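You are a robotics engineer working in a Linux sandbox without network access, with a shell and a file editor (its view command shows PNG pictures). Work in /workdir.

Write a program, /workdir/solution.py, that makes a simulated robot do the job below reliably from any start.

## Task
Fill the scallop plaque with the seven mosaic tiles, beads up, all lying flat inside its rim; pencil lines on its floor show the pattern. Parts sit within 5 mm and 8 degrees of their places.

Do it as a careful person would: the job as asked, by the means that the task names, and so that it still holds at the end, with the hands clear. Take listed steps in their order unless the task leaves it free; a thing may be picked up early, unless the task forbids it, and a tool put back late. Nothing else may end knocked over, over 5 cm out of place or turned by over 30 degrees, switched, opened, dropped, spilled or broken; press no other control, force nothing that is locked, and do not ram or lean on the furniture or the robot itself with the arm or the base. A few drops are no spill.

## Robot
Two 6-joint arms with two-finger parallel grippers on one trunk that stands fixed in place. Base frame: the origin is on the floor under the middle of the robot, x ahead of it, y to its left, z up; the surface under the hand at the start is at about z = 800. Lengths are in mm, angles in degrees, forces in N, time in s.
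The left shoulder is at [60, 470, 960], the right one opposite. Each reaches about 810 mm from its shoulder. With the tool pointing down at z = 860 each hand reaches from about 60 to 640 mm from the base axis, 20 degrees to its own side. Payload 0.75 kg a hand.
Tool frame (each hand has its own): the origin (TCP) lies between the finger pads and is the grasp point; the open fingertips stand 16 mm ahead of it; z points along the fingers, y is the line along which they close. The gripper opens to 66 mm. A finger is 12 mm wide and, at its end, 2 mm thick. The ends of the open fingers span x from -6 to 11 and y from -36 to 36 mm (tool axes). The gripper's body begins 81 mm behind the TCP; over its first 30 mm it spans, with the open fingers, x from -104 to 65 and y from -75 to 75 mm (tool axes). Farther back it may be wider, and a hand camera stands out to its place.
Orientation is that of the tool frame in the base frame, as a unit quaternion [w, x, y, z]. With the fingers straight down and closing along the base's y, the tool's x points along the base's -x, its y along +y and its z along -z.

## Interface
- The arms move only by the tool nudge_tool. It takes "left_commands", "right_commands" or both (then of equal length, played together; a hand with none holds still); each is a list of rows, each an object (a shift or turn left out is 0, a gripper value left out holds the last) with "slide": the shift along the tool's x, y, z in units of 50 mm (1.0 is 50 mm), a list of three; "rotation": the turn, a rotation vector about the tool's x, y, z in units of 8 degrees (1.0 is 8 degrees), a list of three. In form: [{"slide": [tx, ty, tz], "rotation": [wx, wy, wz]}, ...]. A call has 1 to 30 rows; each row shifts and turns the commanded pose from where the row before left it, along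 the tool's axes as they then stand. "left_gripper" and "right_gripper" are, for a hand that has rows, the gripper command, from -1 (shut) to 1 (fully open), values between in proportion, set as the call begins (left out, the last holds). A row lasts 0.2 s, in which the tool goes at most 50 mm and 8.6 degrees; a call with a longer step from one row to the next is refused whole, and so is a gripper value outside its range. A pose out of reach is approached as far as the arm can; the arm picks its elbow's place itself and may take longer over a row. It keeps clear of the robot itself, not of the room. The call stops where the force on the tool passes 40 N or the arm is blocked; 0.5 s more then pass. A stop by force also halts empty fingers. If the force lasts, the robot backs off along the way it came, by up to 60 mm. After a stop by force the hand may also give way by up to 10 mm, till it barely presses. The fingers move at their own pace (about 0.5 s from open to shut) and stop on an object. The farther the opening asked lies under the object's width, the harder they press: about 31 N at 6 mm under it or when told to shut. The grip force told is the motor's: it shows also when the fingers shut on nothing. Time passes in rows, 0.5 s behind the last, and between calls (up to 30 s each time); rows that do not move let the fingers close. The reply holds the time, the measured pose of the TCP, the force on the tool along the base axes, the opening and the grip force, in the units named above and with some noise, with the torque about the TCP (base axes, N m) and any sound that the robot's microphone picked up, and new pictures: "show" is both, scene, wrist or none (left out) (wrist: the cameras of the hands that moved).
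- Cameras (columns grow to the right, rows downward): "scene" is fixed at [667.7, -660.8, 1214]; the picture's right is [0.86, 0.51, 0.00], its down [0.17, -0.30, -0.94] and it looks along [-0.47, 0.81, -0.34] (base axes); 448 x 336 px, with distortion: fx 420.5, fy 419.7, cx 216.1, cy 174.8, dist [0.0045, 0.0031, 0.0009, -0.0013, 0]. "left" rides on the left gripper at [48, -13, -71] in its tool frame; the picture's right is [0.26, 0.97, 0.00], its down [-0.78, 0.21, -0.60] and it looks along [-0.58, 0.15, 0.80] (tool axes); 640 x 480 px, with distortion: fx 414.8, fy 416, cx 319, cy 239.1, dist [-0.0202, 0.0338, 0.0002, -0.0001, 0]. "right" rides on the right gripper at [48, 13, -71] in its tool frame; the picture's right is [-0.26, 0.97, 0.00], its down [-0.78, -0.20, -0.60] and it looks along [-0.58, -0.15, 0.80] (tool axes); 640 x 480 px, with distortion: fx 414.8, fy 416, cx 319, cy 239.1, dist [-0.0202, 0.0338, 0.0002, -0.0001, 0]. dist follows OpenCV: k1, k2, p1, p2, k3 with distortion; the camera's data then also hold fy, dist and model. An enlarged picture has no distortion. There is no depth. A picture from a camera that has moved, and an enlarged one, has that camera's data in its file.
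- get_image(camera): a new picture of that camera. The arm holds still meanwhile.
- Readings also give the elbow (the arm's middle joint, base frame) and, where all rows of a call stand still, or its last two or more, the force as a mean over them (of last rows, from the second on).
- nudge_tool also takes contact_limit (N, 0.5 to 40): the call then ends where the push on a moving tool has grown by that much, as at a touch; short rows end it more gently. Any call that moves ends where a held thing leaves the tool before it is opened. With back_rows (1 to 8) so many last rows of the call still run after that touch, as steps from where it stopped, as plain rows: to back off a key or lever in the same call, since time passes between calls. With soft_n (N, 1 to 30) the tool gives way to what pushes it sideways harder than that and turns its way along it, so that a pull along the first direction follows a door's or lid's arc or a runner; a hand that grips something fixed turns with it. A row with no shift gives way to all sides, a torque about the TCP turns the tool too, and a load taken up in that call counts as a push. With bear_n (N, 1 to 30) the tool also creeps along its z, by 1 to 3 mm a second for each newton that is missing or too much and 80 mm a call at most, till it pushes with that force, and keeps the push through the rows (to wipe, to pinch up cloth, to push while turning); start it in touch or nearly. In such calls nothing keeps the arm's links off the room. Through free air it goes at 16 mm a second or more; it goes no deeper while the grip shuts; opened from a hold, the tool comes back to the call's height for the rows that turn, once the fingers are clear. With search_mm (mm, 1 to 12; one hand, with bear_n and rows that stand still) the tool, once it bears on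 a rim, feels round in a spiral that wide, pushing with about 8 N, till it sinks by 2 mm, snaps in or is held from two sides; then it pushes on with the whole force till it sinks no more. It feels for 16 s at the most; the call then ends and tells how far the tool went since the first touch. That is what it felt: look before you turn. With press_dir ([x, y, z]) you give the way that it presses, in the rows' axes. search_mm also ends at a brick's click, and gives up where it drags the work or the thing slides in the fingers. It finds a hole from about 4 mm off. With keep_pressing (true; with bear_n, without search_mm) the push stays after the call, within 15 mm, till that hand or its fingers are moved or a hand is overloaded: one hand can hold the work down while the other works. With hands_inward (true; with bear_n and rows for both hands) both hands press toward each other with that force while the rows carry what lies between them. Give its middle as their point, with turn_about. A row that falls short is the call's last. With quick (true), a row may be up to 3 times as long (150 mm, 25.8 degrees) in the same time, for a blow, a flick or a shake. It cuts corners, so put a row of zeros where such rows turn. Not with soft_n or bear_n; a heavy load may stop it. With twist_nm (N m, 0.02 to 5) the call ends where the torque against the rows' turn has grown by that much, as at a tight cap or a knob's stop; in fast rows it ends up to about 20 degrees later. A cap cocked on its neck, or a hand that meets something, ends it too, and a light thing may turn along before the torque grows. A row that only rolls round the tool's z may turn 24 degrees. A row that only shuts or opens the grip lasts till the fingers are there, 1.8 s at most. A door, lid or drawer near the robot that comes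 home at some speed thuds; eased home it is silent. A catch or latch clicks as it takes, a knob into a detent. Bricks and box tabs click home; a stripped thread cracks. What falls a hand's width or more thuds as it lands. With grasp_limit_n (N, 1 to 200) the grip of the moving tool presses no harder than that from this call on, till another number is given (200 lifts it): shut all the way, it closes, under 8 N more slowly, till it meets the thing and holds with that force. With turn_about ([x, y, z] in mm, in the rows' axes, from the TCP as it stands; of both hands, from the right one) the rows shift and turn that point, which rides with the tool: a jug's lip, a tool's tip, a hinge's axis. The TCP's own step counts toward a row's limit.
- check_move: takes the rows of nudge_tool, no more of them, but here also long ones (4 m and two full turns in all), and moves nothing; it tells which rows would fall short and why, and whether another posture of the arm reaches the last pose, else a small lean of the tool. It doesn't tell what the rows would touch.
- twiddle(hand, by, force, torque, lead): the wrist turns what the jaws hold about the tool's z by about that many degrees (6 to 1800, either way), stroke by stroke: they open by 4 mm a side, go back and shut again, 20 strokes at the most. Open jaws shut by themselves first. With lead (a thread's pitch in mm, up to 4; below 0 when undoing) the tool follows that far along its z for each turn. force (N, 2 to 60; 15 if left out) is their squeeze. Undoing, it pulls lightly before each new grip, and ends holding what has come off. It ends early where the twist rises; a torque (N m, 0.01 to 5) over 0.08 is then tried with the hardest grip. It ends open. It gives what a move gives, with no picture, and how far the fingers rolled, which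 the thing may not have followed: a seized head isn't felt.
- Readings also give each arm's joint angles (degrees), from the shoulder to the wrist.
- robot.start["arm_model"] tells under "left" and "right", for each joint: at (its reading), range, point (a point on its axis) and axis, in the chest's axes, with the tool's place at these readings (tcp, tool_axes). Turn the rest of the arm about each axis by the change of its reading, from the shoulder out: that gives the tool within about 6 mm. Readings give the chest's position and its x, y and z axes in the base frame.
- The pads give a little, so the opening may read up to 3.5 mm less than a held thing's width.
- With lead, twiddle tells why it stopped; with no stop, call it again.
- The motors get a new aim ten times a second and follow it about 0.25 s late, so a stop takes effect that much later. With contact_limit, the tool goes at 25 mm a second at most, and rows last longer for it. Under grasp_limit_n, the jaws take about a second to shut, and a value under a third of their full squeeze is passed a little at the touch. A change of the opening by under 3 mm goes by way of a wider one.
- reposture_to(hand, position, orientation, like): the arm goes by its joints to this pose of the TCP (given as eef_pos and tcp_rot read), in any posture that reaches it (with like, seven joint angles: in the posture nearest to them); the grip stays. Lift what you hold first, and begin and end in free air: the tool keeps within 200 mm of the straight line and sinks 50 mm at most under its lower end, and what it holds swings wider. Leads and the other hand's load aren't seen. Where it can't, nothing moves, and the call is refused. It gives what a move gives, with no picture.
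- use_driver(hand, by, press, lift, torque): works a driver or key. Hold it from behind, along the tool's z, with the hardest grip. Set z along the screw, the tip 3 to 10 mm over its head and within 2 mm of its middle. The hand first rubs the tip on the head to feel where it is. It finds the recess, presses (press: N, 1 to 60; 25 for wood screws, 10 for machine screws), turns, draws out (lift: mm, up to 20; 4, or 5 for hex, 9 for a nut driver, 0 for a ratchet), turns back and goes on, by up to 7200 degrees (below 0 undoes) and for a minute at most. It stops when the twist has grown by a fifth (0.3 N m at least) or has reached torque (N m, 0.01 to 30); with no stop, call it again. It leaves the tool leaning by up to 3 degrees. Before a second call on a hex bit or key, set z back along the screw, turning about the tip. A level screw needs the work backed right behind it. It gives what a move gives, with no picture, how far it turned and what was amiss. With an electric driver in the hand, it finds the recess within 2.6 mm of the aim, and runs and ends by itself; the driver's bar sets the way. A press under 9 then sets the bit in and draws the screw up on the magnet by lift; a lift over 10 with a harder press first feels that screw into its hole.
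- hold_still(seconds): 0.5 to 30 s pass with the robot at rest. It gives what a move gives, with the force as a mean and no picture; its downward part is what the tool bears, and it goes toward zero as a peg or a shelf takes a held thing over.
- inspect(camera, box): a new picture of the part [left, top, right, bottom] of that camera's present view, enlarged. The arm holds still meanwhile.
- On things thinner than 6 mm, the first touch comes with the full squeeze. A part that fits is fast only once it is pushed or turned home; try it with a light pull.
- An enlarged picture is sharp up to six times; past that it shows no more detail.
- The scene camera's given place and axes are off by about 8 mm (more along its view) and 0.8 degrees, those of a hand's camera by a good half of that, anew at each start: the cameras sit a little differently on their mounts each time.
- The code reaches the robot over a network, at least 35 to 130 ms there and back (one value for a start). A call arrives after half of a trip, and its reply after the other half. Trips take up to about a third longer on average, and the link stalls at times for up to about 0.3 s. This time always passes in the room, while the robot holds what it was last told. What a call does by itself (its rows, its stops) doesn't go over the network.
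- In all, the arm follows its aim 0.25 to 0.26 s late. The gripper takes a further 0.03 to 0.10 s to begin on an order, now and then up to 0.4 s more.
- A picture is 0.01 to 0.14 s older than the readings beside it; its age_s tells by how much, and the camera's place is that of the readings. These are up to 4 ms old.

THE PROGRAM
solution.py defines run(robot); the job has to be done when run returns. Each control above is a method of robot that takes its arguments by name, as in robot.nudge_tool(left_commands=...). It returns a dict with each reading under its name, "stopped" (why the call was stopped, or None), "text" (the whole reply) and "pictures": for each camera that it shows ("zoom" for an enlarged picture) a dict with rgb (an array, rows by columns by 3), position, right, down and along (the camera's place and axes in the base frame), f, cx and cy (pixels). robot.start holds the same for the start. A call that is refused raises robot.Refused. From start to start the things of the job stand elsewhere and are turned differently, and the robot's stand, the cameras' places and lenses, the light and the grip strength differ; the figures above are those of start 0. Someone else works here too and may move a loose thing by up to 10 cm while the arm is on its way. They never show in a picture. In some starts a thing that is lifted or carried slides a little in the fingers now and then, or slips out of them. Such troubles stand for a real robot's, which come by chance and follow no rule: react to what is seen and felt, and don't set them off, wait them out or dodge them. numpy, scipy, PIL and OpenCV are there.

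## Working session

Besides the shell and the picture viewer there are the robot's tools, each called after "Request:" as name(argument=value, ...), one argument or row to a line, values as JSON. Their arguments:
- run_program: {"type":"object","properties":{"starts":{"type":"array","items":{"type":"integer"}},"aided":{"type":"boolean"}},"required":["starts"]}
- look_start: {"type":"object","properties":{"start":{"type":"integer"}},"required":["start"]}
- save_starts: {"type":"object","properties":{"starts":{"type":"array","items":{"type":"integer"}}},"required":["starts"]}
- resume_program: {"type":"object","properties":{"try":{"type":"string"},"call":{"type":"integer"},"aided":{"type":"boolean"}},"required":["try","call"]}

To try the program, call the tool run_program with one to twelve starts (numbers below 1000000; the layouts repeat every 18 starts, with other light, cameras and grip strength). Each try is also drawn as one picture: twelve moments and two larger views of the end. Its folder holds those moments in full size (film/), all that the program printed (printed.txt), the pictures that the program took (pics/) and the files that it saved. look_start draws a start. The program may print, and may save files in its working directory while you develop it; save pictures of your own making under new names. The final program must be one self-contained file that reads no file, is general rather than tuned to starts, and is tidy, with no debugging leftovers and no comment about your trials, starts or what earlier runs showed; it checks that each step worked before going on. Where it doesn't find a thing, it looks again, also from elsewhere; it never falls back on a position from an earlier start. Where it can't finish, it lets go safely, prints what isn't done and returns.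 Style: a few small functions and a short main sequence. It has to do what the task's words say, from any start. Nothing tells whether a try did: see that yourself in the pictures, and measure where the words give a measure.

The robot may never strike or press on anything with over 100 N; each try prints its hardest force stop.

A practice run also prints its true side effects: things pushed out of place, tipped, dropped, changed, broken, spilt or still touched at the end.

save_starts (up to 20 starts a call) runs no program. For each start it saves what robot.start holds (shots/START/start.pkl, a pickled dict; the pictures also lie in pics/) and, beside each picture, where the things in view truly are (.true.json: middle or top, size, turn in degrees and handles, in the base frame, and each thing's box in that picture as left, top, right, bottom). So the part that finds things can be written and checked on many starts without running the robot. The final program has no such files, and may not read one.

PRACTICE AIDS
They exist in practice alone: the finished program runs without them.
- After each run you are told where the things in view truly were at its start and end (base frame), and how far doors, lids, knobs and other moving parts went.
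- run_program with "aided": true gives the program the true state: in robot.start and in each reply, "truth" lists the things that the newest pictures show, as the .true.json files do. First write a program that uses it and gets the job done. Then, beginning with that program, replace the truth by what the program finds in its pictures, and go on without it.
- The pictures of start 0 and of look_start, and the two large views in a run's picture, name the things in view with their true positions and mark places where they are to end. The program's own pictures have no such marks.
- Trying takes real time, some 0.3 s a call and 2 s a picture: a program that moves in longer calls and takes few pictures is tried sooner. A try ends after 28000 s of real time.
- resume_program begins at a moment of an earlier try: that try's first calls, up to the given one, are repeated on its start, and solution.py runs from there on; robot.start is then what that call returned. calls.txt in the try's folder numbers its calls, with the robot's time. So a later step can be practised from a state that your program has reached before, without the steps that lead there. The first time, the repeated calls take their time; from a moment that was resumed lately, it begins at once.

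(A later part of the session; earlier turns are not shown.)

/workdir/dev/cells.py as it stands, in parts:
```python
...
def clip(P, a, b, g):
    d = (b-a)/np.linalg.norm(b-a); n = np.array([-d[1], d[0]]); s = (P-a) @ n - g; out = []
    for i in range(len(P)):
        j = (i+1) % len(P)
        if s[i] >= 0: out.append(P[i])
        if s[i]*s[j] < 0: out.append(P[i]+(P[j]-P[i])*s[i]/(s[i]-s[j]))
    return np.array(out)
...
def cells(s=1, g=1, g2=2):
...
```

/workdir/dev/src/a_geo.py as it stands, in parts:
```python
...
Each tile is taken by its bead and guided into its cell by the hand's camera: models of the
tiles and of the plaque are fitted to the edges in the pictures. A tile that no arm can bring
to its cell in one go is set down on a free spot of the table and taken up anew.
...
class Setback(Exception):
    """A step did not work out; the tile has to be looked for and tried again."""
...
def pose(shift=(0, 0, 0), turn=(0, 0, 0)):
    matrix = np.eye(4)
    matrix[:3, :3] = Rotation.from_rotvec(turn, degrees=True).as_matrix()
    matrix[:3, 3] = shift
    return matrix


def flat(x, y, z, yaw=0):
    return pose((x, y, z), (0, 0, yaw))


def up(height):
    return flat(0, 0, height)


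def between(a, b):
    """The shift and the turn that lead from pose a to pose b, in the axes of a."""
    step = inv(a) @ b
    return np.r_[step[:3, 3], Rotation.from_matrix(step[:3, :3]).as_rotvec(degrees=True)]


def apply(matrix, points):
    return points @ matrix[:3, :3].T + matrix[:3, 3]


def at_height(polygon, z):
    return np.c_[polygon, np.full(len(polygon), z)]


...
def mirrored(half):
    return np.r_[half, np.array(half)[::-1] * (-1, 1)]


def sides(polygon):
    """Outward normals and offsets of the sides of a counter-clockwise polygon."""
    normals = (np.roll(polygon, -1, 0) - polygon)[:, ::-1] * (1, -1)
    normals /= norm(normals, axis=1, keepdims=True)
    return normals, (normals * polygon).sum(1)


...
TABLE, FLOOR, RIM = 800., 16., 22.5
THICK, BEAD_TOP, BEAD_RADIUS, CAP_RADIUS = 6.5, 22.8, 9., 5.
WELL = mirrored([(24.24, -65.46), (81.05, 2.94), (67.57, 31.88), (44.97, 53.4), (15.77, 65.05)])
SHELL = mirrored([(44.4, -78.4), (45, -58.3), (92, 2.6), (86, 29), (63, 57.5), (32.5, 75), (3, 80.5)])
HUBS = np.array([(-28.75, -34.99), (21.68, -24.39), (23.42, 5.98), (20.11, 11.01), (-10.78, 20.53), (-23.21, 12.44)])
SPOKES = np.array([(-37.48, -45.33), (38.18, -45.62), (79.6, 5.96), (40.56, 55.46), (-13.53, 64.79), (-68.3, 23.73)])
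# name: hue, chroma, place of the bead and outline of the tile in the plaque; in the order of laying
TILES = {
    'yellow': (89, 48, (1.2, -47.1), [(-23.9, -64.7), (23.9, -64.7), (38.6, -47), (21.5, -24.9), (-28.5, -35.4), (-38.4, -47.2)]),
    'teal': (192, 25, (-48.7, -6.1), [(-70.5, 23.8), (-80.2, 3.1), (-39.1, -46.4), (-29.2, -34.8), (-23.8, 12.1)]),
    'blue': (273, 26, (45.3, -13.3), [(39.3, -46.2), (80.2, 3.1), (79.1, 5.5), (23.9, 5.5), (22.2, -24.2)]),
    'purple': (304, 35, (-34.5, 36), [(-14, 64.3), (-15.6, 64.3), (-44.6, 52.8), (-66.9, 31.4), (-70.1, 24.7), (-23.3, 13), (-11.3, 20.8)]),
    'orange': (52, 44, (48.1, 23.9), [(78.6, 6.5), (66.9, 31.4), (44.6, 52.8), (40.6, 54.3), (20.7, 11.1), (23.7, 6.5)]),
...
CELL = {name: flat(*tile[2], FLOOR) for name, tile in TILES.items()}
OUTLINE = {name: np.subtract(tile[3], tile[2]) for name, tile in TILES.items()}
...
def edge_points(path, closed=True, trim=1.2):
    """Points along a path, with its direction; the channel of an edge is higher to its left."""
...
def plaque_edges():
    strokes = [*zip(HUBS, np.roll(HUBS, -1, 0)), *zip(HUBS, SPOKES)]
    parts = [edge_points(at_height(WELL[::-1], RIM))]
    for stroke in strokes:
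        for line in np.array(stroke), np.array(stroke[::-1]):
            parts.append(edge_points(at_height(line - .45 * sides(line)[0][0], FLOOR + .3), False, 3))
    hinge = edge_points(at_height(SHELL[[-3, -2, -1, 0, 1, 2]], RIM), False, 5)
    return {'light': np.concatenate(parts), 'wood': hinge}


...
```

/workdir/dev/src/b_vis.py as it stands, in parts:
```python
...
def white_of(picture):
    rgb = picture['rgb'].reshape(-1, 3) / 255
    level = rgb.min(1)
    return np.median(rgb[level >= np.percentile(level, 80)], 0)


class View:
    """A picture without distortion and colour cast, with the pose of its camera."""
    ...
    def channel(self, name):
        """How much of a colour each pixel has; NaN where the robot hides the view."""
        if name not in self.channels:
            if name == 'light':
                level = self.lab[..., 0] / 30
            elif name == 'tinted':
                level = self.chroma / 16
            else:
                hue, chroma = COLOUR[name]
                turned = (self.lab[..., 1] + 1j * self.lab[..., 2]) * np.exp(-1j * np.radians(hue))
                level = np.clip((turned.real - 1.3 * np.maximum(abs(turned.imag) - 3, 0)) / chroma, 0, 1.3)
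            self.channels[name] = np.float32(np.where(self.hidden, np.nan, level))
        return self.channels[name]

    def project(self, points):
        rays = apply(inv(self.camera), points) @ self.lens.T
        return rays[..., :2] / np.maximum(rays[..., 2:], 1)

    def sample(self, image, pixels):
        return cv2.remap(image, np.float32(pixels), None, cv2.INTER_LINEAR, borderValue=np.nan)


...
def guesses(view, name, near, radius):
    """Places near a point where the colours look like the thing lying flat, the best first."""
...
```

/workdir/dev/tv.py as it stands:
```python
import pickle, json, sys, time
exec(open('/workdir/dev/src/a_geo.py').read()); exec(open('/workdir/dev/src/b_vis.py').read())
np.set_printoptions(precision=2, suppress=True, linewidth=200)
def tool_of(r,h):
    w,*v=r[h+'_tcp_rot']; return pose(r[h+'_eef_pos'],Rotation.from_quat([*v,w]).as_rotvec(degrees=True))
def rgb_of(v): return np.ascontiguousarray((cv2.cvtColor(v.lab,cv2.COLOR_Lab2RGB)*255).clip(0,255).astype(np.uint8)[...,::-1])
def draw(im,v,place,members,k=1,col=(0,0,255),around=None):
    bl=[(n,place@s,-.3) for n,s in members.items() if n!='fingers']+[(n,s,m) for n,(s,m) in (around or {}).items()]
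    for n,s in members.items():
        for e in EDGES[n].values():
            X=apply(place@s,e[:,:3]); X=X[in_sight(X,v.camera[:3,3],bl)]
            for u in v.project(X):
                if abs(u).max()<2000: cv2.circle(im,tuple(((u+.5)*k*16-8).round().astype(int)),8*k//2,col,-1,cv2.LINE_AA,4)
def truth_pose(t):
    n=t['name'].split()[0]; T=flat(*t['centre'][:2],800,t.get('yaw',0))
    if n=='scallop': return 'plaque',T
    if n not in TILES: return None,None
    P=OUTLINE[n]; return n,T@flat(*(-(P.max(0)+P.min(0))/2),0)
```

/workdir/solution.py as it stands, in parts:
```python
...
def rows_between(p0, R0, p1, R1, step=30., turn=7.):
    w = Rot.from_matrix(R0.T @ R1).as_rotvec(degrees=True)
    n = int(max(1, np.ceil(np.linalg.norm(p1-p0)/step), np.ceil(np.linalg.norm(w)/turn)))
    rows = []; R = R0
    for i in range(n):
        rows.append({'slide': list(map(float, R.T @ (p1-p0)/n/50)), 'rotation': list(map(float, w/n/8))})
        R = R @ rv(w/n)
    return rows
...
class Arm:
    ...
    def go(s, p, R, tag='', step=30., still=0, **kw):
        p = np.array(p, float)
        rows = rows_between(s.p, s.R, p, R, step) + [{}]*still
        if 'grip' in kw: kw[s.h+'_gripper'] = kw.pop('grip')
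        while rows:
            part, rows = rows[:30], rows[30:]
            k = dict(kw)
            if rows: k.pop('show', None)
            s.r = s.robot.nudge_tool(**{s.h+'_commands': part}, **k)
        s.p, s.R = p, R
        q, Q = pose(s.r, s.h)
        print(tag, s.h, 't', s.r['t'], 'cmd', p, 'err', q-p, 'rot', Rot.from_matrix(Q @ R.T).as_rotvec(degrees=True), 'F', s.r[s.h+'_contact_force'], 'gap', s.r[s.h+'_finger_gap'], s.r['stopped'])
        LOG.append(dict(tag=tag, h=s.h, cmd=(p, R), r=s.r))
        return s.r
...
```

View /workdir/dev/v.png

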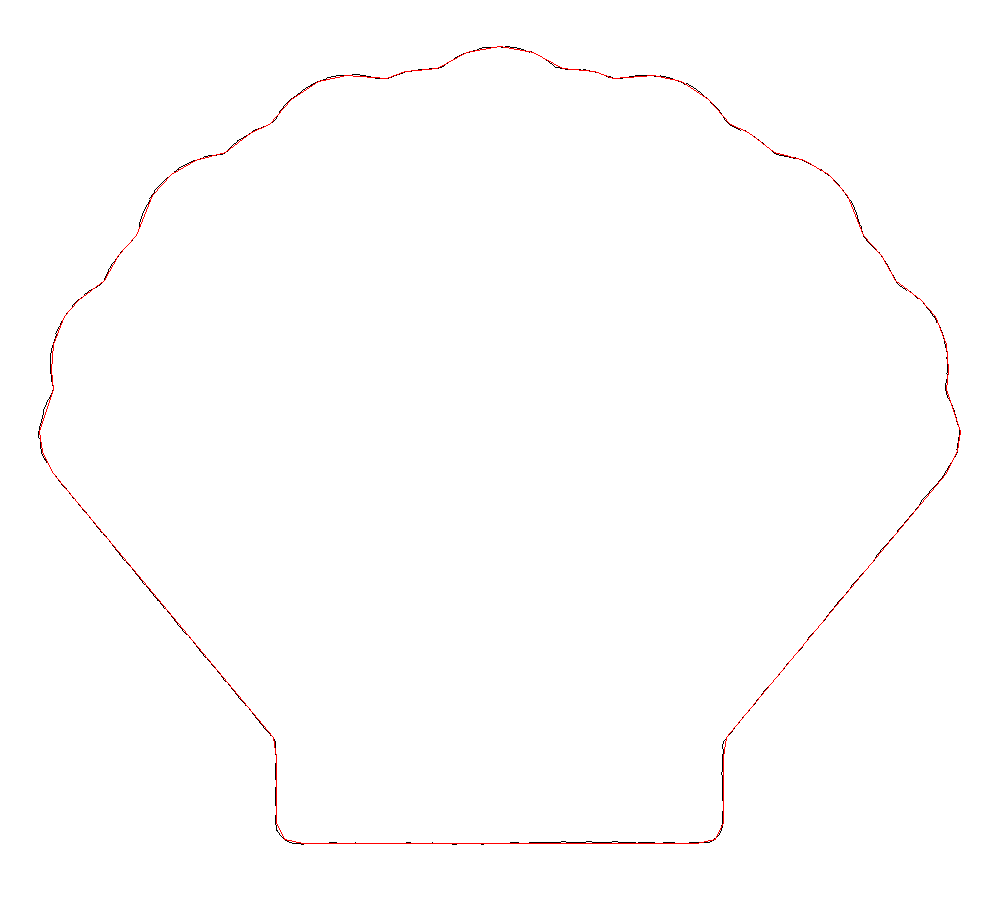

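```bash
cd /workdir/dev/src; python3 - <<'E'
s=open('a_geo.py').read()
a=s.index('SHELL = '); b=s.index('HUBS = ')
s=s[:a]+'''SHELL = mirrored([
    (41.5, -78.7), (44.7, -75.5), (44.7, -58.3), (89.2, -4.7), (91.6, -.4), (92.1, 3.6), (89.2, 12.1), (89.7, 15.8),
    (89.3, 21), (87, 26.6), (84.4, 29.9), (79.1, 34), (76.3, 38.9), (72.7, 42.8), (69.6, 51), (65.7, 55.1),
    (60.9, 57.8), (54.9, 59.4), (49.6, 63.5), (46, 65.1), (41.8, 70.2), (36.3, 73.7), (30.7, 75), (22.7, 74.3),
    (18.9, 75.6), (12.4, 76.3), (7.5, 79.2), (2.5, 80.7)])
'''+s[b:]
s=s.replace("""    hinge = edge_points(at_height(SHELL[[-3, -2, -1, 0, 1, 2]], RIM), False, 5)
    return {'light': np.concatenate(parts), 'wood': hinge}""","""    return {'light': np.concatenate(parts), 'wood': edge_points(at_height(SHELL, RIM))}""")
open('a_geo.py','w').write(s)
s=open('b_vis.py').read()
s=s.replace("""/ chroma, 0, 1.3)
""","""/ chroma, 0, 1.3)
                level += (name == 'wood') * self.lab[..., 0] / 30
""")
s+='''def locate(view, name, near, radius, members=None, expected=None, around=None):
    """The best fit of a thing near a point, as (pose, share of its edges found), or None."""
    members = members or {name: np.eye(4)}
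    starts = [(guess, 0) for guess in guesses(view, name, near, radius)]
    starts += [(expected, .06)] if expected is not None else []
    best = None, 0
    for guess, credit in starts:
        place, share, count = fit(view, guess, members, (20, 20, 12, 3, 3, 15), 5. if name == 'plaque' else 3., around)
        if share + credit > best[1] and count > (200 if name == 'plaque' else 80) and abs(place[2, 3] - TABLE - 10) < 40:
            best = place, share + credit
    return best if best[1] > .56 else None


'''
open('b_vis.py','w').write(s)
E
cat > c_arm.py <<'E'
# ---------------------------------------------------------------- the arms

SHOULDER = {'left': (60, 470, 960), 'right': (60, -470, 960)}
UPPER_ARM, FOREARM, HAND = 305.94, 300., 200.
LOWEST, HIGHEST = np.array([(-170, -85, 4, -170, 8, -174), (170, 80.5, 160, 170, 125, 174)])
DOWN = pose(turn=(0, 180, 0))
WIDE, NARROW = 66, 31


def joints(side, tools):
    """Swing, lift, bend, roll, pitch and spin of an arm for tool poses; the bend is 0 out of reach."""
    x, y, z = np.moveaxis(tools[..., :3, 3] - HAND * tools[..., :3, 2] - SHOULDER[side], -1, 0)
    bend = np.arccos(np.clip((x * x + y * y + z * z - UPPER_ARM ** 2 - FOREARM ** 2) / (2 * UPPER_ARM * FOREARM), -1, 1))
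    lift = np.arctan2(np.hypot(x, y), z) - np.arctan2(FOREARM * np.sin(bend), UPPER_ARM + FOREARM * np.cos(bend))
    swing = np.arctan2(y, x)
    forearm = Rotation.from_euler('ZY', np.stack([swing, lift + bend], -1).reshape(-1, 2)).inv().as_matrix()
    hand = forearm.reshape(*x.shape, 3, 3) @ tools[..., :3, :3]
    roll, spin = np.arctan2(hand[..., 1, 2], hand[..., 0, 2]), np.arctan2(hand[..., 2, 1], -hand[..., 2, 0])
    return np.degrees(np.stack([swing, lift, bend, roll, np.arccos(hand[..., 2, 2].clip(-1, 1)), spin], -1))


def tool_at(side, angles):
    swing, lift, bend, roll, pitch, spin = angles
    return (flat(*SHOULDER[side], swing) @ pose(turn=(0, lift, 0)) @ pose((0, 0, UPPER_ARM), (0, bend, 0))
            @ flat(0, 0, FOREARM, roll) @ pose(turn=(0, pitch, 0)) @ flat(0, 0, HAND, spin))


class Arm:
    """One arm with its camera. It sags, so its aim is corrected from the readings."""

    def __init__(self, robot, side):
        self.robot, self.side = robot, side
        self.read(robot.start)
        self.white = white_of(robot.start['pictures'][side])
        self.mount = np.eye(4)
        self.aim = None

    def read(self, reply):
        w, *axis = reply[self.side + '_tcp_rot']
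        self.tool = pose(reply[self.side + '_eef_pos'], Rotation.from_quat([*axis, w]).as_rotvec(degrees=True))
        self.angles = joints(self.side, self.tool)
        self.gap = reply[self.side + '_finger_gap']
        return reply

    def view(self, picture):
        return View(picture, self.white, self.tool @ self.mount @ inv(self.tool))

    def look(self):
        return self.view(self.read(self.robot.get_image(camera=self.side))['pictures'][self.side])

    def look_closely(self, point, half):
        """An enlarged view round a point, reaching half pixels to each side."""
        column, row = self.look().project(point[None])[0].clip((half, .75 * half), (640 - half, 480 - .75 * half))
        box = [int(column - half), int(row - .75 * half), int(column + half), int(row + .75 * half)]
        return self.view(self.read(self.robot.inspect(camera=self.side, box=box))['pictures']['zoom'])

    def calibrate(self, view):
        """Learn from the open fingers how the camera sits on its mount."""
        fingers, share, _ = fit(view, self.tool, {'fingers': np.eye(4)}, (4, 4, 4, .2, .2, .2), 5.)
        if share > .7:
            self.mount = inv(fingers) @ self.tool @ self.mount
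        return share > .7

    def take_over(self):
        """Give the arm a known aim, a little above where it is."""
        goal = up(15) @ self.tool
        *axis, w = Rotation.from_matrix(goal[:3, :3]).as_quat().tolist()
        self.aim = joints(self.side, goal)
        try:
            self.read(self.robot.reposture_to(hand=self.side, position=goal[:3, 3].tolist(), orientation=[w, *axis]))
        except self.robot.Refused:
            self.aim = self.angles

    def steer(self, aim, gap=None, speed=200., rest=0):
        """Move the aim evenly in the joints, and set the fingers' opening."""
        aim = np.clip(aim, LOWEST, HIGHEST)
        for count in itertools.count(1):
            path = [tool_at(self.side, angles) for angles in np.linspace(self.aim, aim, count + 1)]
            steps = np.array([between(a, b) for a, b in zip(path, path[1:])])
            if norm(steps[:, :3], axis=1).max() <= speed / 5 and norm(steps[:, 3:], axis=1).max() <= 8.4:
                break
        rows = [{'slide': (step[:3] / 50).tolist(), 'rotation': (step[3:] / 8).tolist()} for step in steps] + [{}] * rest
        grip = {} if gap is None else {self.side + '_gripper': 2 * gap / WIDE - 1}
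        self.aim = aim
        for first in range(0, len(rows), 30):
            reply = self.read(self.robot.nudge_tool(**{self.side + '_commands': rows[first:first + 30]}, **grip))
            if reply['stopped']:
                self.take_over()
                raise Setback(f"the {self.side} arm was stopped: {reply['stopped']}")

    def grip(self, gap):
        self.steer(self.aim, gap, rest=3)

    def step(self, goal, **options):
        """One move that makes up for the difference between the reading and the goal."""
        angles = joints(self.side, goal)
        if angles[2] == 0 or abs(angles - angles.clip(LOWEST, HIGHEST)).max() > 3:
            raise Setback(f'the {self.side} arm does not reach there')
        lead = (self.aim - self.angles).clip(-4, 4)
        self.steer(angles + lead, **options)

    def go(self, goal, within=5., tries=3, **options):
        for _ in range(tries):
            self.step(goal, **options)
            if norm(between(goal, self.tool) * (1, 1, 1, .5, .5, .5)) < within:
                break

    def rise(self, height, **options):
        self.go(up(height) @ self.tool, **options)

    def touch_down(self, goal):
        """Sink toward the goal in short steps until the hand no longer follows; tells if it met something."""
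        lead, stalls = self.aim - self.angles, -3
        while self.tool[2, 3] > goal[2, 3] and stalls < 2:
            height = self.tool[2, 3]
            self.step(up(height - 4 - goal[2, 3]) @ goal)
            if height - self.tool[2, 3] > 2:
                lead, stalls = self.aim - self.angles, 0
            else:
                stalls += 1
        self.steer(joints(self.side, up(2) @ self.tool) + lead)
        return stalls == 2


# ---------------------------------------------------------------- planning

YAWS, LEANS = np.array(list(itertools.product(range(0, 360, 15), (0, 9, -9, 17, -17, 24, -24, -30, -35)))).T
ATTITUDES = np.array([flat(0, 0, 0, yaw) @ DOWN @ pose(turn=(0, lean, 0)) for yaw, lean in zip(YAWS, LEANS)])
GRASPS = np.array([up(THICK + 10 + .05 * abs(lean)) @ attitude @ flat(-3, 0, -10) for attitude, lean in zip(ATTITUDES, LEANS)])
CARRY = 62


def viewpoints(distance):
    """Tool poses, one for each attitude, from which a point shows above the fingers."""
    return up(15) @ ATTITUDES @ flat(.36 * distance - 48, 0, 71 - .93 * distance)


def strain(side, tools):
    """How awkward tool poses are for an arm; infinite where the joints have no room to spare."""
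    angles = joints(side, tools)
    room = ((angles > LOWEST + (5, 5, 13, 5, 17, 9)) & (angles < HIGHEST - (5, 3, 5, 60, 3, 9))).all(-1)
    return np.where(room, (np.maximum(45 - angles[..., 2], 0) / 14) ** 2 + (angles[..., 5] / 150) ** 4, np.inf)


def efforts(side, places):
    """For tile poses and each grasp: the effort of working there, and the spin of the wrist."""
    places = places[..., None, :, :]
    poses = places @ GRASPS, up(CARRY) @ places @ GRASPS, places @ viewpoints(190)
    effort = np.max([strain(side, tools) for tools in poses], 0) + (LEANS / np.where(LEANS < 0, 17, 22)) ** 2
    return effort, joints(side, poses[0])[..., 5]


def carrying(start, end):
    """The cost of carrying a tile with each grasp, from the efforts at both ends."""
    twist = abs(start[1] - end[1])
    return 2 + start[0] + end[0] + twist / 200 + np.where(twist > 110, abs(LEANS), 0)


def laying(side, plaque, name):
    """The efforts at a cell; grasps count less whose camera looks on from over the plaque."""
    effort, spin = efforts(side, plaque @ CELL[name])
    facing = ATTITUDES[:, :2, 0] @ CELL[name][:2, 3] / 50
    return 2 * effort + (1 + facing) * .8, spin


def route(place, plaque, name, spots, penalty):
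    """The first leg of a tile's cheapest way to its cell: (cost, side, grasp, spot or None)."""
    stops = np.array([flat(x, y, TABLE, yaw) for x, y in spots for yaw in range(0, 360, 30)]).reshape(-1, 4, 4)
    first, options, onward = {}, [], []
    for side in SHOULDER:
        effort, spin = efforts(side, place)
        start, end, stop = (effort + penalty[side], spin), laying(side, plaque, name), efforts(side, stops)
        direct = carrying(start, end)
        options.append((direct.min(), side, direct.argmin(), None))
        first[side] = carrying(start, stop)
        onward.append(carrying(stop, end).min(1))
    for side, cost in first.items() if len(stops) else ():
        cost = cost + np.min(onward, 0).clip(0, 60)[:, None] + 2
        stop, grasp = np.unravel_index(cost.argmin(), cost.shape)
        options.append((cost.min(), side, grasp, stops[stop]))
    return min(options, key=lambda option: option[0])


def clearances(name, place, laid):
    """The gaps that a tile at a place in the plaque leaves to the rim's sides and to the laid tiles."""
    def corners(tile, spot):
        return apply(spot, at_height(OUTLINE[tile], 0))[:, :2]

    def beyond(polygon, points):
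        normals, offsets = sides(polygon)
        return (points @ normals.T - offsets).min(0).max()

    own, (normals, offsets) = corners(name, place), sides(WELL)
    others = [corners(other, spot) for other, spot in laid.items() if other != name]
    return np.r_[(offsets - own @ normals.T).min(0), [max(beyond(own, other), beyond(other, own)) for other in others]]


def best_place(name, cost):
    """The pose near a tile's cell with the least cost(pose, its offset from the cell)."""
    def at(x):
        return CELL[name] @ flat(x[0], x[1], 0, x[2])

    simplex = np.r_[np.zeros((1, 3)), np.eye(3)]
    return at(minimize(lambda x: cost(at(x), x), np.zeros(3), method='Nelder-Mead', options={'initial_simplex': simplex}).x)


def entry_place(name, laid):
    """Where a tile goes down with the most room on all sides."""
    return best_place(name, lambda place, x: np.exp(-2 * clearances(name, place, laid)).sum() + .001 * x @ x)


def snug_place(name, laid):
    """Where a tile leaves the most room to the cells that are still empty."""
    def cost(place, x):
        coming = {other: CELL[other] for other in TILES if other not in laid and other != name}
        room = np.exp(-.7 * clearances(name, place, coming)[len(WELL):]).sum()
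        return room + 3 * (np.minimum(clearances(name, place, laid), 0) ** 2).sum() + .01 * x @ x

    return best_place(name, cost)


E
cat > d_job.py <<'E'
# ---------------------------------------------------------------- the job

LOOKOUTS = {'left': [(400, 150), (400, 380), (560, 150), (560, 380), (260, 200), (260, 420), (400, 560)],
            'right': [(380, -160), (380, 40), (540, -160), (540, 40), (240, -100), (380, -360), (540, -340)]}
GROUND = np.stack(np.meshgrid(np.arange(150, 600, 10.), np.arange(-350, 550, 10.), [TABLE]), -1)[:, :, 0]


class Job:
    """What is known of the table, and the steps that get one tile after the other into the plaque."""

    def __init__(self, robot):
        self.arms = {side: Arm(robot, side) for side in SHOULDER}
        self.places = {}
        self.laid = {}
        self.bare = np.zeros(GROUND.shape[:2], bool)
        self.penalty = {name: {side: np.zeros(len(GRASPS)) for side in SHOULDER} for name in TILES}
        self.held = None
        for arm in self.arms.values():
            arm.calibrated = arm.calibrate(arm.view(robot.start['pictures'][arm.side]))
            self.scan(arm.view(robot.start['pictures'][arm.side]))
        for arm in self.arms.values():
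            arm.take_over()

    def group(self):
        return {'plaque': np.eye(4), **self.laid}

    def missing(self):
        return [name for name in ('plaque', *TILES) if name not in self.places and name not in self.laid]

    def scan(self, view):
        """Note the missing things that a view shows, and where the table is bare."""
        for name in self.missing():
            found = locate(view, name, (430, 100, TABLE), 450, self.group() if name == 'plaque' else None)
            if found and found[1] > .62:
                self.places[name] = flat(*found[0][:2, 3], TABLE, np.degrees(np.arctan2(found[0][1, 0], found[0][0, 0])))
        pixels = view.project(GROUND)
        self.bare |= (view.sample(view.channel('light'), pixels) > 1.8) & (view.sample(view.channel('tinted'), pixels) < .5)

    def free_spots(self, name):
        """Spots on the table with room for a tile."""
        disc = cv2.getStructuringElement(cv2.MORPH_ELLIPSE, (11, 11)).astype(np.float32)
        free = cv2.filter2D(np.float32(self.bare), -1, disc / disc.sum(), borderType=cv2.BORDER_CONSTANT) > .95
        for other, place in self.places.items():
            free &= norm(GROUND - place[:3, 3], axis=2) > (0 if other == name else 155 if other == 'plaque' else 100)
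        return GROUND[::3, ::3][free[::3, ::3] & (GROUND[::3, ::3, 0] < 520)][:, :2]

    def use(self, side):
        """The arm of this side, with the other one out of its way."""
        for arm in self.arms.values():
            if arm.side != side:
                self.park(arm)
        return self.arms[side]

    def park(self, arm):
        rest = flat(330, SHOULDER[arm.side][1], 1040) @ DOWN
        if norm(between(rest, arm.tool)[:3]) > 80:
            arm.step(rest, gap=WIDE)

    def survey_from(self, arm, point, distance):
        """Take the arm to where its camera has a point in view from above."""
        tools = flat(*point[:2], TABLE) @ viewpoints(distance)
        cost = strain(arm.side, tools) + abs(LEANS - 17) / 15 + abs(joints(arm.side, tools)[:, 5] - arm.angles[5]) / 150
        if np.isfinite(cost.min()):
            arm.step(tools[cost.argmin()], gap=WIDE, rest=1)
        return np.isfinite(cost.min())

    def survey(self, at_least=0):
        """Look over the table with both hands until every thing is found."""
        for side, points in LOOKOUTS.items():
            for index, point in enumerate(points):
                if (index < at_least or index < 4 and self.missing()) and self.survey_from(self.use(side), point, 340):
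                    self.scan(self.arms[side].look())

    def find_tile(self, arm, name, radius):
        around = {other: (self.places['plaque'] @ spot, -.3) for other, spot in self.group().items()}
        near = self.places.pop(name)
        found = locate(arm.look(), name, (*near[:2, 3], near[2, 3]), radius, expected=near)
        if not found:
            raise Setback(f'the {name} tile is not where it was')
        self.places[name] = found[0]
        return found[0]

    def pick(self, arm, name, grasp, target):
        """Take a tile by its bead and lift it; tells whether the grasp still suited the tile."""
        arm.go(self.places[name] @ viewpoints(190)[grasp], 8, 2, gap=WIDE, rest=1)
        place = self.find_tile(arm, name, 130)
        if not np.isfinite(carrying(efforts(arm.side, place), efforts(arm.side, target))[grasp]):
            return False
        arm.go(up(26) @ place @ GRASPS[grasp], 4, 2, rest=1)
        place = self.find_tile(arm, name, 60)
        arm.go(up(20) @ place @ GRASPS[grasp], 2.5, gap=NARROW + 6)
        arm.go(up(4) @ place @ GRASPS[grasp], 2, 1, speed=60)
        for _ in range(3):
            arm.go(place @ GRASPS[grasp], 1.5, speed=60)
            place = self.find_tile(arm, name, 20)
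            if norm(between(place @ GRASPS[grasp], arm.tool)[:3]) < 2:
                break
        arm.grip(0)
        self.held = inv(arm.tool) @ place
        self.held[1, 3] -= apply(self.held, np.array([0, 0, 15]))[1]
        arm.go(up(CARRY) @ arm.tool, speed=120)
        self.check_hold(arm, name, arm.look())
        return True

    def check_hold(self, arm, name, view):
        """Measure how the tile sits in the fingers."""
        place, share, _ = fit(view, arm.tool @ self.held, {name: np.eye(4)}, (3, 3, 3, 4, 4, 5), 2.5)
        if arm.gap < 10 or share < .45:
            raise Setback(f'the {name} tile is not in the hand')
        self.held = inv(arm.tool) @ place
        return place

    def carry(self, arm, place, **options):
        arm.go(place @ inv(self.held), **options)

    def let_go(self, arm, name):
        self.places[name] = arm.tool @ self.held
        arm.grip(NARROW)
        self.held = None
        arm.rise(32, speed=100)

    def set_down(self, arm, name, spot):
        self.carry(arm, up(CARRY) @ spot)
        self.carry(arm, up(22) @ spot, tries=1)
        if not arm.touch_down(up(-30) @ spot @ inv(self.held)):
            raise Setback('no table was felt')
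        self.let_go(arm, name)
        arm.rise(45, tries=2)

    def track(self, arm, name, reach):
        """Look at the held tile and the plaque; gives the tile's pose in the plaque."""
        view = arm.look()
        tile = self.check_hold(arm, name, view)
        slack = np.array((1, 1, 1, .3, .3, .4)) * reach
        offsets = itertools.product((0, -reach, reach), repeat=2) if reach > 5 else [(0, 0)]
        fits = [fit(view, self.places['plaque'] @ flat(x, y, 0), self.group(), slack, min(reach, 5), {name: (tile, 1.5)})
                for x, y in offsets]
        plaque, share, count = max(fits, key=lambda found: found[1] * found[2] ** .5)
        if share < .5:
            raise Setback('the plaque is not where it was')
        self.places['plaque'] = plaque
        return inv(plaque) @ tile

    def guide(self, arm, name, place, within, tries, reach=2):
        """Bring the held tile to a pose in the plaque by sight; gives what is left of the way."""
        for _ in range(tries):
            self.carry(arm, self.places['plaque'] @ place, within=within, speed=60)
            error = between(place, self.track(arm, name, reach))
            if norm(error * (1, 1, .4, .2, .2, .5)) < within * 1.3:
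                break
        return error

    def lay(self, arm, name):
        """Put the held tile into its cell and push it snug."""
        entry = entry_place(name, self.laid)
        self.carry(arm, up(CARRY - 10) @ self.places['plaque'] @ entry, rest=1)
        self.track(arm, name, 14)
        self.guide(arm, name, up(30) @ entry, 2.5, 2, 4)
        for _ in range(5):
            self.guide(arm, name, up(14) @ entry, 1.5, 1)
            self.guide(arm, name, up(THICK + 2.5) @ entry, .6, 3)
            self.carry(arm, self.places['plaque'] @ up(-1) @ entry, tries=1, speed=30)
            error = between(entry, self.track(arm, name, 2))
            if error[2] < 3 and norm(error[3:5]) < 4:
                break
        else:
            raise Setback(f'the {name} tile does not go in')
        if len(self.laid) < len(TILES) - 1:
            self.guide(arm, name, snug_place(name, self.laid), .5, 2)
        self.let_go(arm, name)

    def inspect(self, arm, name):
        """Look at the plaque from above and keep as laid the tiles that lie flat in their cells."""
        tiles = {**self.laid, name: inv(self.places['plaque']) @ self.places.pop(name)}
        arm.rise(40, tries=1, gap=WIDE)
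        self.survey_from(arm, self.places['plaque'][:2, 3], 300)
        view = arm.look_closely(self.places['plaque'][:3, 3], 190)
        found = locate(view, 'plaque', (*self.places['plaque'][:2, 3], TABLE), 60, {'plaque': np.eye(4), **tiles}, self.places['plaque'])
        if not found:
            raise Setback('the plaque is not where it was')
        plaque = self.places['plaque'] = found[0]
        self.laid = {}
        for tile, spot in tiles.items():
            around = {other: (plaque @ place, -.3) for other, place in {'plaque': np.eye(4), **tiles}.items() if other != tile}
            free, share, _ = fit(view, plaque @ spot, {tile: np.eye(4)}, (3, 3, 2, 5, 5, 4), 2., around)
            error = between(plaque @ CELL[tile], free)
            if share > .45 and norm(error[:2]) < 4 and abs(error[5]) < 6 and norm(error[3:5]) < 3.5:
                level = plaque @ CELL[tile] @ flat(*error[:2], 0, error[5])
                self.laid[tile] = inv(plaque) @ fit(view, level, {tile: np.eye(4)}, (3, 3, .01, .01, .01, 4), 1., around)[0]
            elif share > .45:
                self.places[tile] = free

    def advance(self, name):
        """Bring a tile one leg nearer to its cell."""
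        plaque = self.places['plaque']
        cost, side, grasp, spot = route(self.places[name], plaque, name, self.free_spots(name), self.penalty[name])
        if not np.isfinite(cost):
            raise Setback(f'the {name} tile is out of reach')
        self.arm = arm = self.use(side)
        if self.pick(arm, name, grasp, plaque @ CELL[name] if spot is None else spot):
            if spot is None:
                self.lay(arm, name)
                self.inspect(arm, name)
            else:
                self.set_down(arm, name, spot)


def run(robot):
    job = Job(robot)
    job.survey(2)
    for _ in range(25):
        todo = [name for name in TILES if name not in job.laid]
        if not todo or job.missing():
            break
        try:
            job.advance(todo[0])
        except Setback as setback:
            print(setback)
            break
    print('laid', list(job.laid), 'missing', job.missing())
E
cat > z_dbg.py <<'E'


# ---------------------------------------------------------------- development logging
import pickle, time, traceback, sys
np.set_printoptions(precision=1, suppress=True, linewidth=220)
_L = dict(calls=[], fits=[], notes=[]); _n = [0]; _t = [0.]; _txt = open('trace.txt', 'w')
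def note(*a):
    print(f'[{_n[0]} {_t[0]:.0f}]', *a, file=_txt, flush=True)
class _Robot:
    def __init__(s, r): s._r = r; s.start = r.start; s.Refused = r.Refused
    def __getattr__(s, name):
        def call(**k):
            r = getattr(s._r, name)(**k); _n[0] += 1; _t[0] = r['t']
            for c, p in (r.get('pictures') or {}).items(): p['tag'] = (_n[0], c)
            _L['calls'].append((name, k, {a: b for a, b in r.items() if a != 'pictures'}))
            if r['stopped'] or 'ound' in r['text']: note('TEXT', r['stopped'], [l for l in r['text'].split('\n') if 'ound' in l][:2])
            return r
        return call
_vinit = View.__init__
def _view(s, picture, white, correction=np.eye(4)):
    _vinit(s, picture, white, correction); s.tag = picture.get('tag'); s.args = ({k: v for k, v in picture.items() if k != 'rgb'}, white, correction)
    s.png = cv2.imencode('.png', picture['rgb'])[1]
    _L.setdefault('views', {})[s.tag] = (s.args, s.png)
View.__init__ = _view
_fit = fit
def fit(view, guess, members, slack, reach=4., around=None):
    r = _fit(view, guess, members, slack, reach, around)
    _L['fits'].append((view.tag, sys._getframe(1).f_code.co_name, guess, members, slack, reach, around, r))
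    return r
def _wrap(cls, name, after):
    f = getattr(cls, name) if cls else globals()[name]
    def g(*a, **k):
        r = f(*a, **k); after(r, *a, **k); return r
    setattr(cls, name, g) if cls else globals().__setitem__(name, g)
def _xyz(T): return between(np.eye(4), T)
_wrap(Arm, 'step', lambda r, s, goal, **k: note('   step', s.side[0], goal[:3, 3], 'err', s.tool[:3, 3] - goal[:3, 3], goal[:3, :3] @ between(goal, s.tool)[3:], 'lead', (s.aim - s.angles).round(2).tolist(), 'F', _L['calls'][-1][2][s.side + '_contact_force'], s.gap))
_wrap(None, 'route', lambda r, place, plaque, name, spots, *a: note('ROUTE', name, _xyz(place), len(spots), 'cost %.1f' % r[0], r[1], YAWS[r[2]], LEANS[r[2]], None if r[3] is None else _xyz(r[3])))
_wrap(None, 'locate', lambda r, view, name, *a, **k: r and note(' locate', name, _xyz(r[0]), '%.2f' % r[1]))
_wrap(Job, 'check_hold', lambda r, s, arm, name, view: note(' hold', name, 'bead', apply(s.held, np.array([0, 0, 16.5])), 'axis', np.degrees(s.held[:2, 2]), 'yaw %.1f' % np.degrees(np.arctan2(s.held[1, 0], -s.held[0, 0])), '%.2f' % _L['fits'][-1][-1][1], _L['fits'][-1][-1][2]))
_wrap(Job, 'track', lambda r, s, arm, name, reach: note(' track', name, between(CELL[name], r), 'clear %.1f' % clearances(name, r, s.laid).min(), 'plaque', _xyz(s.places['plaque']), '%.2f' % _L['fits'][-1][-1][1], _L['fits'][-1][-1][2]))
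_wrap(None, 'entry_place', lambda r, name, laid: note('ENTRY', name, between(CELL[name], r)[[0, 1, 5]], 'clear %.2f' % clearances(name, r, laid).min()))
_wrap(None, 'snug_place', lambda r, name, laid: note('SNUG', name, between(CELL[name], r)[[0, 1, 5]]))
_wrap(Job, 'inspect', lambda r, s, *a: note('LAID', *[f'{n} {between(CELL[n], p)[[0, 1, 5]]} {clearances(n, p, s.laid).min():.1f};' for n, p in s.laid.items()]))
_sinit = Setback.__init__
def _setback(s, *a): _sinit(s, *a); note('SETBACK', *a)
Setback.__init__ = _setback
_run = run
def run(robot):
    for c, p in robot.start['pictures'].items(): p['tag'] = (0, c)
    t0 = time.time()
    try: _run(_Robot(robot))
    except Exception: traceback.print_exc(); note(traceback.format_exc())
    print('calls', _n[0], 'robot s', _t[0], 'real s', round(time.time() - t0), 'cpu', round(time.process_time()))
    pickle.dump(_L, open('log.pkl', 'wb'))
E
cd ..; cat > build.sh <<'E'
cd /workdir/dev/src; cat a_geo.py b_vis.py c_arm.py d_job.py > ../core.py
if [ "$1" = final ]; then cp ../core.py /workdir/solution.py; else cat ../core.py $1 z_dbg.py > /workdir/solution.py; fi
E
sh build.sh; cat > t2.py <<'E'
from tv import *
exec(open('/workdir/dev/core.py').read())
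for n in range(18):
    T={}
    for c in ('left','right','scene'):
        T.update(truth_pose(t) for t in json.load(open(f'../shots/{n}/pics/000_{c}.true.json'))['things'])
    T.pop(None,None)
    if len(T)<8: print(n,'incomplete',list(T)); continue
    xs=min(p[0,3] for p in T.values())
    out=[]; t0=time.time()
    for name in TILES:
        spots=[(x,y) for x in np.arange(150,520,30) for y in np.arange(-200,450,30) if x>=xs and all(norm(p[:2,3]-(x,y))>(0 if o==name else 155 if o=='plaque' else 100) for o,p in T.items())]
        pl=T[name]; s=name+':'
        for leg in range(3):
            c,side,g,spot=route(pl,T['plaque'],name,spots,{'left':0,'right':0}); s+=f'{side[0]}{LEANS[g]}'+(f'({c:.0f})' if leg==0 else '')
            if spot is None: break
            pl=spot
        T.pop(name); out.append(s)
    print(n,T['plaque'][:2,3],*out,'%.1f'%(time.time()-t0))
laid={}
for name in TILES:
    e=entry_place(name,laid); s=snug_place(name,laid); print(name,between(CELL[name],e)[[0,1,5]],clearances(name,e,laid).min(),between(CELL[name],s)[[0,1,5]]); laid[name]=s
E
python3 t2.py
```

```text
0 [423. 157.] yellow:l-9(3) teal:r0(7)l0 blue:l0(2) purple:r0(7)l0 orange:l0(2) green:l0(3) pink:l0(3) 11.2
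1 [459. 196.] yellow:l24(8) teal:r24(12)l-9 blue:l0(2) purple:l0(3) orange:l0(2) green:l0(3) pink:l0(4) 10.8
2 [302. 131.] yellow:r0(8)l-9 teal:r0(9)l-9 blue:l0(2) purple:l0(2) orange:l0(2) green:l0(3) pink:l0(4) 15.9
3 [473.  83.] yellow:l24(11)l0 teal:r0(13)l24 blue:l-30(15) purple:r0(14)l24 orange:l0(11)l-17 green:l17(7) pink:l-9(4) 6.0
4 [322.  81.] yellow:r-9(4) teal:r-24(10) blue:l0(3) purple:r0(8)l-9 orange:l0(3) green:l9(4) pink:l0(4) 15.0
5 [362.  88.] yellow:r-17(7) teal:r0(10)l-9 blue:l0(2) purple:r0(9)l-9 orange:l0(2) green:l24(8) pink:l0(4) 12.8
6 [483.  41.] yellow:r0(19)l-30 teal:r0(18)l-30 blue:l0(8) purple:r-30(15) orange:l-17(6) green:l0(13)l-24 pink:l-17(7) 4.6
7 [348.  -4.] yellow:r0(4) teal:r0(2) blue:l-17(6) purple:r17(7) orange:l-9(4) green:l0(3) pink:l0(4) 12.9
8 [348.  66.] yellow:l-9(4) teal:r0(7)l0 blue:l0(4) purple:r0(6)l0 orange:l0(2) green:l0(3) pink:l0(4) 18.8
9 [317. 143.] yellow:r0(9)l-9 teal:r0(9)l-9 blue:l0(3) purple:l0(4) orange:l0(2) green:l0(3) pink:l0(3) 17.2
10 [417. 123.] yellow:r17(15)l24 teal:r-17(14)l24 blue:l-24(18)l24 purple:r0(10)l-17 orange:l0(2) green:l0(4) pink:l0(3) 4.5
11 [536. 203.] yellow:l24(13)l0 teal:r24(12)l-9 blue:l0(3) purple:l-24(10) orange:l9(5) green:l0(6) pink:l0(3) 2.9
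12 [431.  74.] yellow:r0(12)r-17 teal:r0(13)r24 blue:l-9(9)l-9 purple:r0(11)l17 orange:l-9(3) green:l0(3) pink:l0(3) 5.8
13 [395.  26.] yellow:l0(4) teal:r0(8)l-9 blue:l0(9)l-9 purple:r0(8)l-9 orange:l-17(6) green:l-9(4) pink:l0(4) 11.5
14 [346. 118.] yellow:l24(7) teal:r0(10)l-9 blue:l0(3) purple:l0(3) orange:l0(2) green:l0(2) pink:l0(3) 15.4
15 [434. 171.] yellow:r-9(18)l-30 teal:r0(12)l24 blue:l0(4) purple:l0(5) orange:l0(2) green:l0(3) pink:l0(3) 6.7
16 [309. 118.] yellow:l-17(7) teal:r-9(10)l17 blue:l0(2) purple:l-9(4) orange:l0(2) green:l0(2) pink:l0(3) 17.1
17 [399. 188.] yellow:l-9(5) teal:r-9(9)l0 blue:l0(3) purple:l0(3) orange:l0(3) green:l0(5) pink:l0(3) 12.7
yellow [ 0.   3.5 -0. ] 2.9802722133289805 [ 0.17 -0.84  0.  ]
teal [ 3.5   3.83 -2.64] 2.0656994522607874 [-0.8  -0.31  0.01]
blue [-3.75  5.49  1.1 ] 1.798191310463011 [ 0.4  -0.76 -0.03]
purple [ 5.89 -0.53 -2.27] 1.997833462996386 [-1.2  -0.21  0.53]
orange [-5.09  0.43 -0.03] 2.175962665266354 [ 1.57 -1.35 -0.19]
green [ 0.09 -2.   -0.03] 2.0174269969730734 [0.17 0.75 0.02]
pink [-0.22 -0.37 -0.03] 1.4703256479050069 [0. 0. 0.]
```

Request:
run_program(
  starts=[0,9],
)

```text
start 0: the program ran to its end; ended at 11 s after 5 calls; force stops 0; side effects: none; picture: runs/009_start0/film.png
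truly, at the start (base frame, mm): scallop plaque middle [423.0, 157.0, 811.0], turned 7.0 degrees; yellow mosaic tile middle [404.0, 8.0, 812.0], turned 39.0 degrees; teal mosaic tile middle [312.0, -146.0, 812.0], turned -21.0 degrees; pink mosaic tile middle [536.0, 437.0, 812.0], turned 65.0 degrees; blue mosaic tile middle [412.0, 355.0, 812.0], turned -22.0 degrees; purple mosaic tile middle [444.0, -137.0, 812.0], turned -1.0 degrees; green mosaic tile middle [313.0, 304.0, 812.0], turned 2.0 degrees; orange mosaic tile middle [389.0, 439.0, 812.0], turned 1.0 degrees; cream chipboard tag middle [655.0, 300.0, 801.0], turned -94.0 degrees; dark tag with a powdered star middle [655.0, 395.0, 801.0], turned -81.0 degrees
truly, at the end (base frame, mm): scallop plaque middle [423.0, 157.0, 811.0], turned 7.0 degrees; yellow mosaic tile middle [404.0, 8.0, 812.0], turned 39.0 degrees; teal mosaic tile middle [312.0, -146.0, 812.0], turned -21.0 degrees; pink mosaic tile middle [536.0, 437.0, 812.0], turned 65.0 degrees; blue mosaic tile middle [412.0, 355.0, 812.0], turned -22.0 degrees; purple mosaic tile middle [444.0, -137.0, 812.0], turned -1.0 degrees; green mosaic tile middle [313.0, 304.0, 812.0], turned 2.0 degrees; orange mosaic tile middle [389.0, 439.0, 812.0], turned 1.0 degrees; glue cap middle [560.0, -450.0, 813.0], turned -90.0 degrees; bottle of craft glue middle [626.0, -536.0, 887.0], turned -70.0 degrees; silver filigree bead middle [642.0, -438.0, 828.0], turned 137.0 degrees; pearl middle [647.0, -450.0, 824.0], turned -10.0 degrees; pearl middle [656.0, -472.0, 827.0], turned 71.0 degrees; pearl middle [658.0, -446.0, 829.0], turned 18.0 degrees; pearl middle [657.0, -436.0, 823.0], turned 36.0 degrees; white bowl of pearls middle [660.0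, -454.0, 828.0], turned -90.0 degrees
Traceback (most recent call last):
  File "solution.py", line 772, in run
    try: _run(_Robot(robot))
         ~~~~^^^^^^^^^^^^^^^
  File "solution.py", line 711, in run
    job.survey(2)
    ~~~~~~~~~~^^^
  File "solution.py", line 573, in survey
    self.scan(self.arms[side].look())
              ~~~~~~~~~~~~~~~~~~~~^^
  File "solution.py", line 329, in look
    return self.view(self.read(self.robot.get_image(camera=self.side))['pictures'][self.side])
                               ~~~~~~~~~~~~~~~~~~~~^^^^^^^^^^^^^^^^^^
  File "solution.py", line 734, in call
    r = getattr(s._r, name)(**k); _n[0] += 1; _t[0] = r['t']
                                                      ~^^^^^
KeyError: 't'
calls 5 robot s 11.1 real s 14 cpu 4

start 9: the program ran to its end; ended at 11 s after 5 calls; force stops 0; side effects: none; picture: runs/009_start9/film.png
truly, at the start (base frame, mm): scallop plaque middle [317.0, 143.0, 811.0], turned -80.0 degrees; yellow mosaic tile middle [409.0, -68.0, 812.0], turned 124.0 degrees; teal mosaic tile middle [351.0, -162.0, 812.0], turned 101.0 degrees; pink mosaic tile middle [243.0, 331.0, 812.0], turned -121.0 degrees; blue mosaic tile middle [472.0, 119.0, 812.0], turned 99.0 degrees; purple mosaic tile middle [268.0, -18.0, 812.0], turned 65.0 degrees; green mosaic tile middle [352.0, 392.0, 812.0], turned 74.0 degrees; orange mosaic tile middle [466.0, 245.0, 812.0], turned 9.0 degrees; printed sheet of ice creams middle [662.0, -33.0, 801.0], its own corners [[613.0, 9.0, 800.0], [611.0, -71.0, 800.0], [711.0, -74.0, 800.0], [713.0, 6.0, 800.0]], 100% lying open; cream chipboard tag middle [605.0, 250.0, 801.0], turned -94.0 degrees; pale pink flower middle [698.0, -215.0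, 827.0], turned -90.0 degrees; periwinkle daisy middle [743.0, -100.0, 818.0], turned -61.0 degrees; mint daisy middle [746.0, -72.0, 813.0], turned -61.0 degrees
truly, at the end (base frame, mm): scallop plaque middle [317.0, 143.0, 811.0], turned -80.0 degrees; yellow mosaic tile middle [409.0, -68.0, 812.0], turned 124.0 degrees; teal mosaic tile middle [351.0, -162.0, 812.0], turned 101.0 degrees; pink mosaic tile middle [243.0, 331.0, 812.0], turned -121.0 degrees; blue mosaic tile middle [472.0, 119.0, 812.0], turned 99.0 degrees; purple mosaic tile middle [268.0, -18.0, 812.0], turned 65.0 degrees; green mosaic tile middle [352.0, 392.0, 812.0], turned 74.0 degrees; orange mosaic tile middle [466.0, 245.0, 812.0], turned 9.0 degrees; glue cap middle [510.0, -500.0, 813.0], turned -90.0 degrees; bottle of craft glue middle [576.0, -586.0, 887.0], turned -70.0 degrees; silver filigree bead middle [592.0, -488.0, 828.0], turned 137.0 degrees; pearl middle [594.0, -511.0, 825.0], turned -19.0 degrees; pearl middle [594.0, -524.0, 827.0], turned 66.0 degrees; pearl middle [597.0, -500.0, 824.0], turned -10.0 degrees; pearl middle [608.0, -496.0, 829.0], turned 18.0 degrees; pearl middle [598.0, -535.0, 823.0], turned -44.0 degrees
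Traceback (most recent call last):
  File "solution.py", line 772, in run
    try: _run(_Robot(robot))
         ~~~~^^^^^^^^^^^^^^^
  File "solution.py", line 711, in run
    job.survey(2)
    ~~~~~~~~~~^^^
  File "solution.py", line 573, in survey
    self.scan(self.arms[side].look())
              ~~~~~~~~~~~~~~~~~~~~^^
  File "solution.py", line 329, in look
    return self.view(self.read(self.robot.get_image(camera=self.side))['pictures'][self.side])
                               ~~~~~~~~~~~~~~~~~~~~^^^^^^^^^^^^^^^^^^
  File "solution.py", line 734, in call
    r = getattr(s._r, name)(**k); _n[0] += 1; _t[0] = r['t']
                                                      ~^^^^^
KeyError: 't'
calls 5 robot s 11.2 real s 16 cpu 5
```

```bash
cd /workdir; ls runs
```

```text
002_start1
003_start0
004_start14
005_start0
006_start0
007_start0
008_start2
009_start0
009_start9
```

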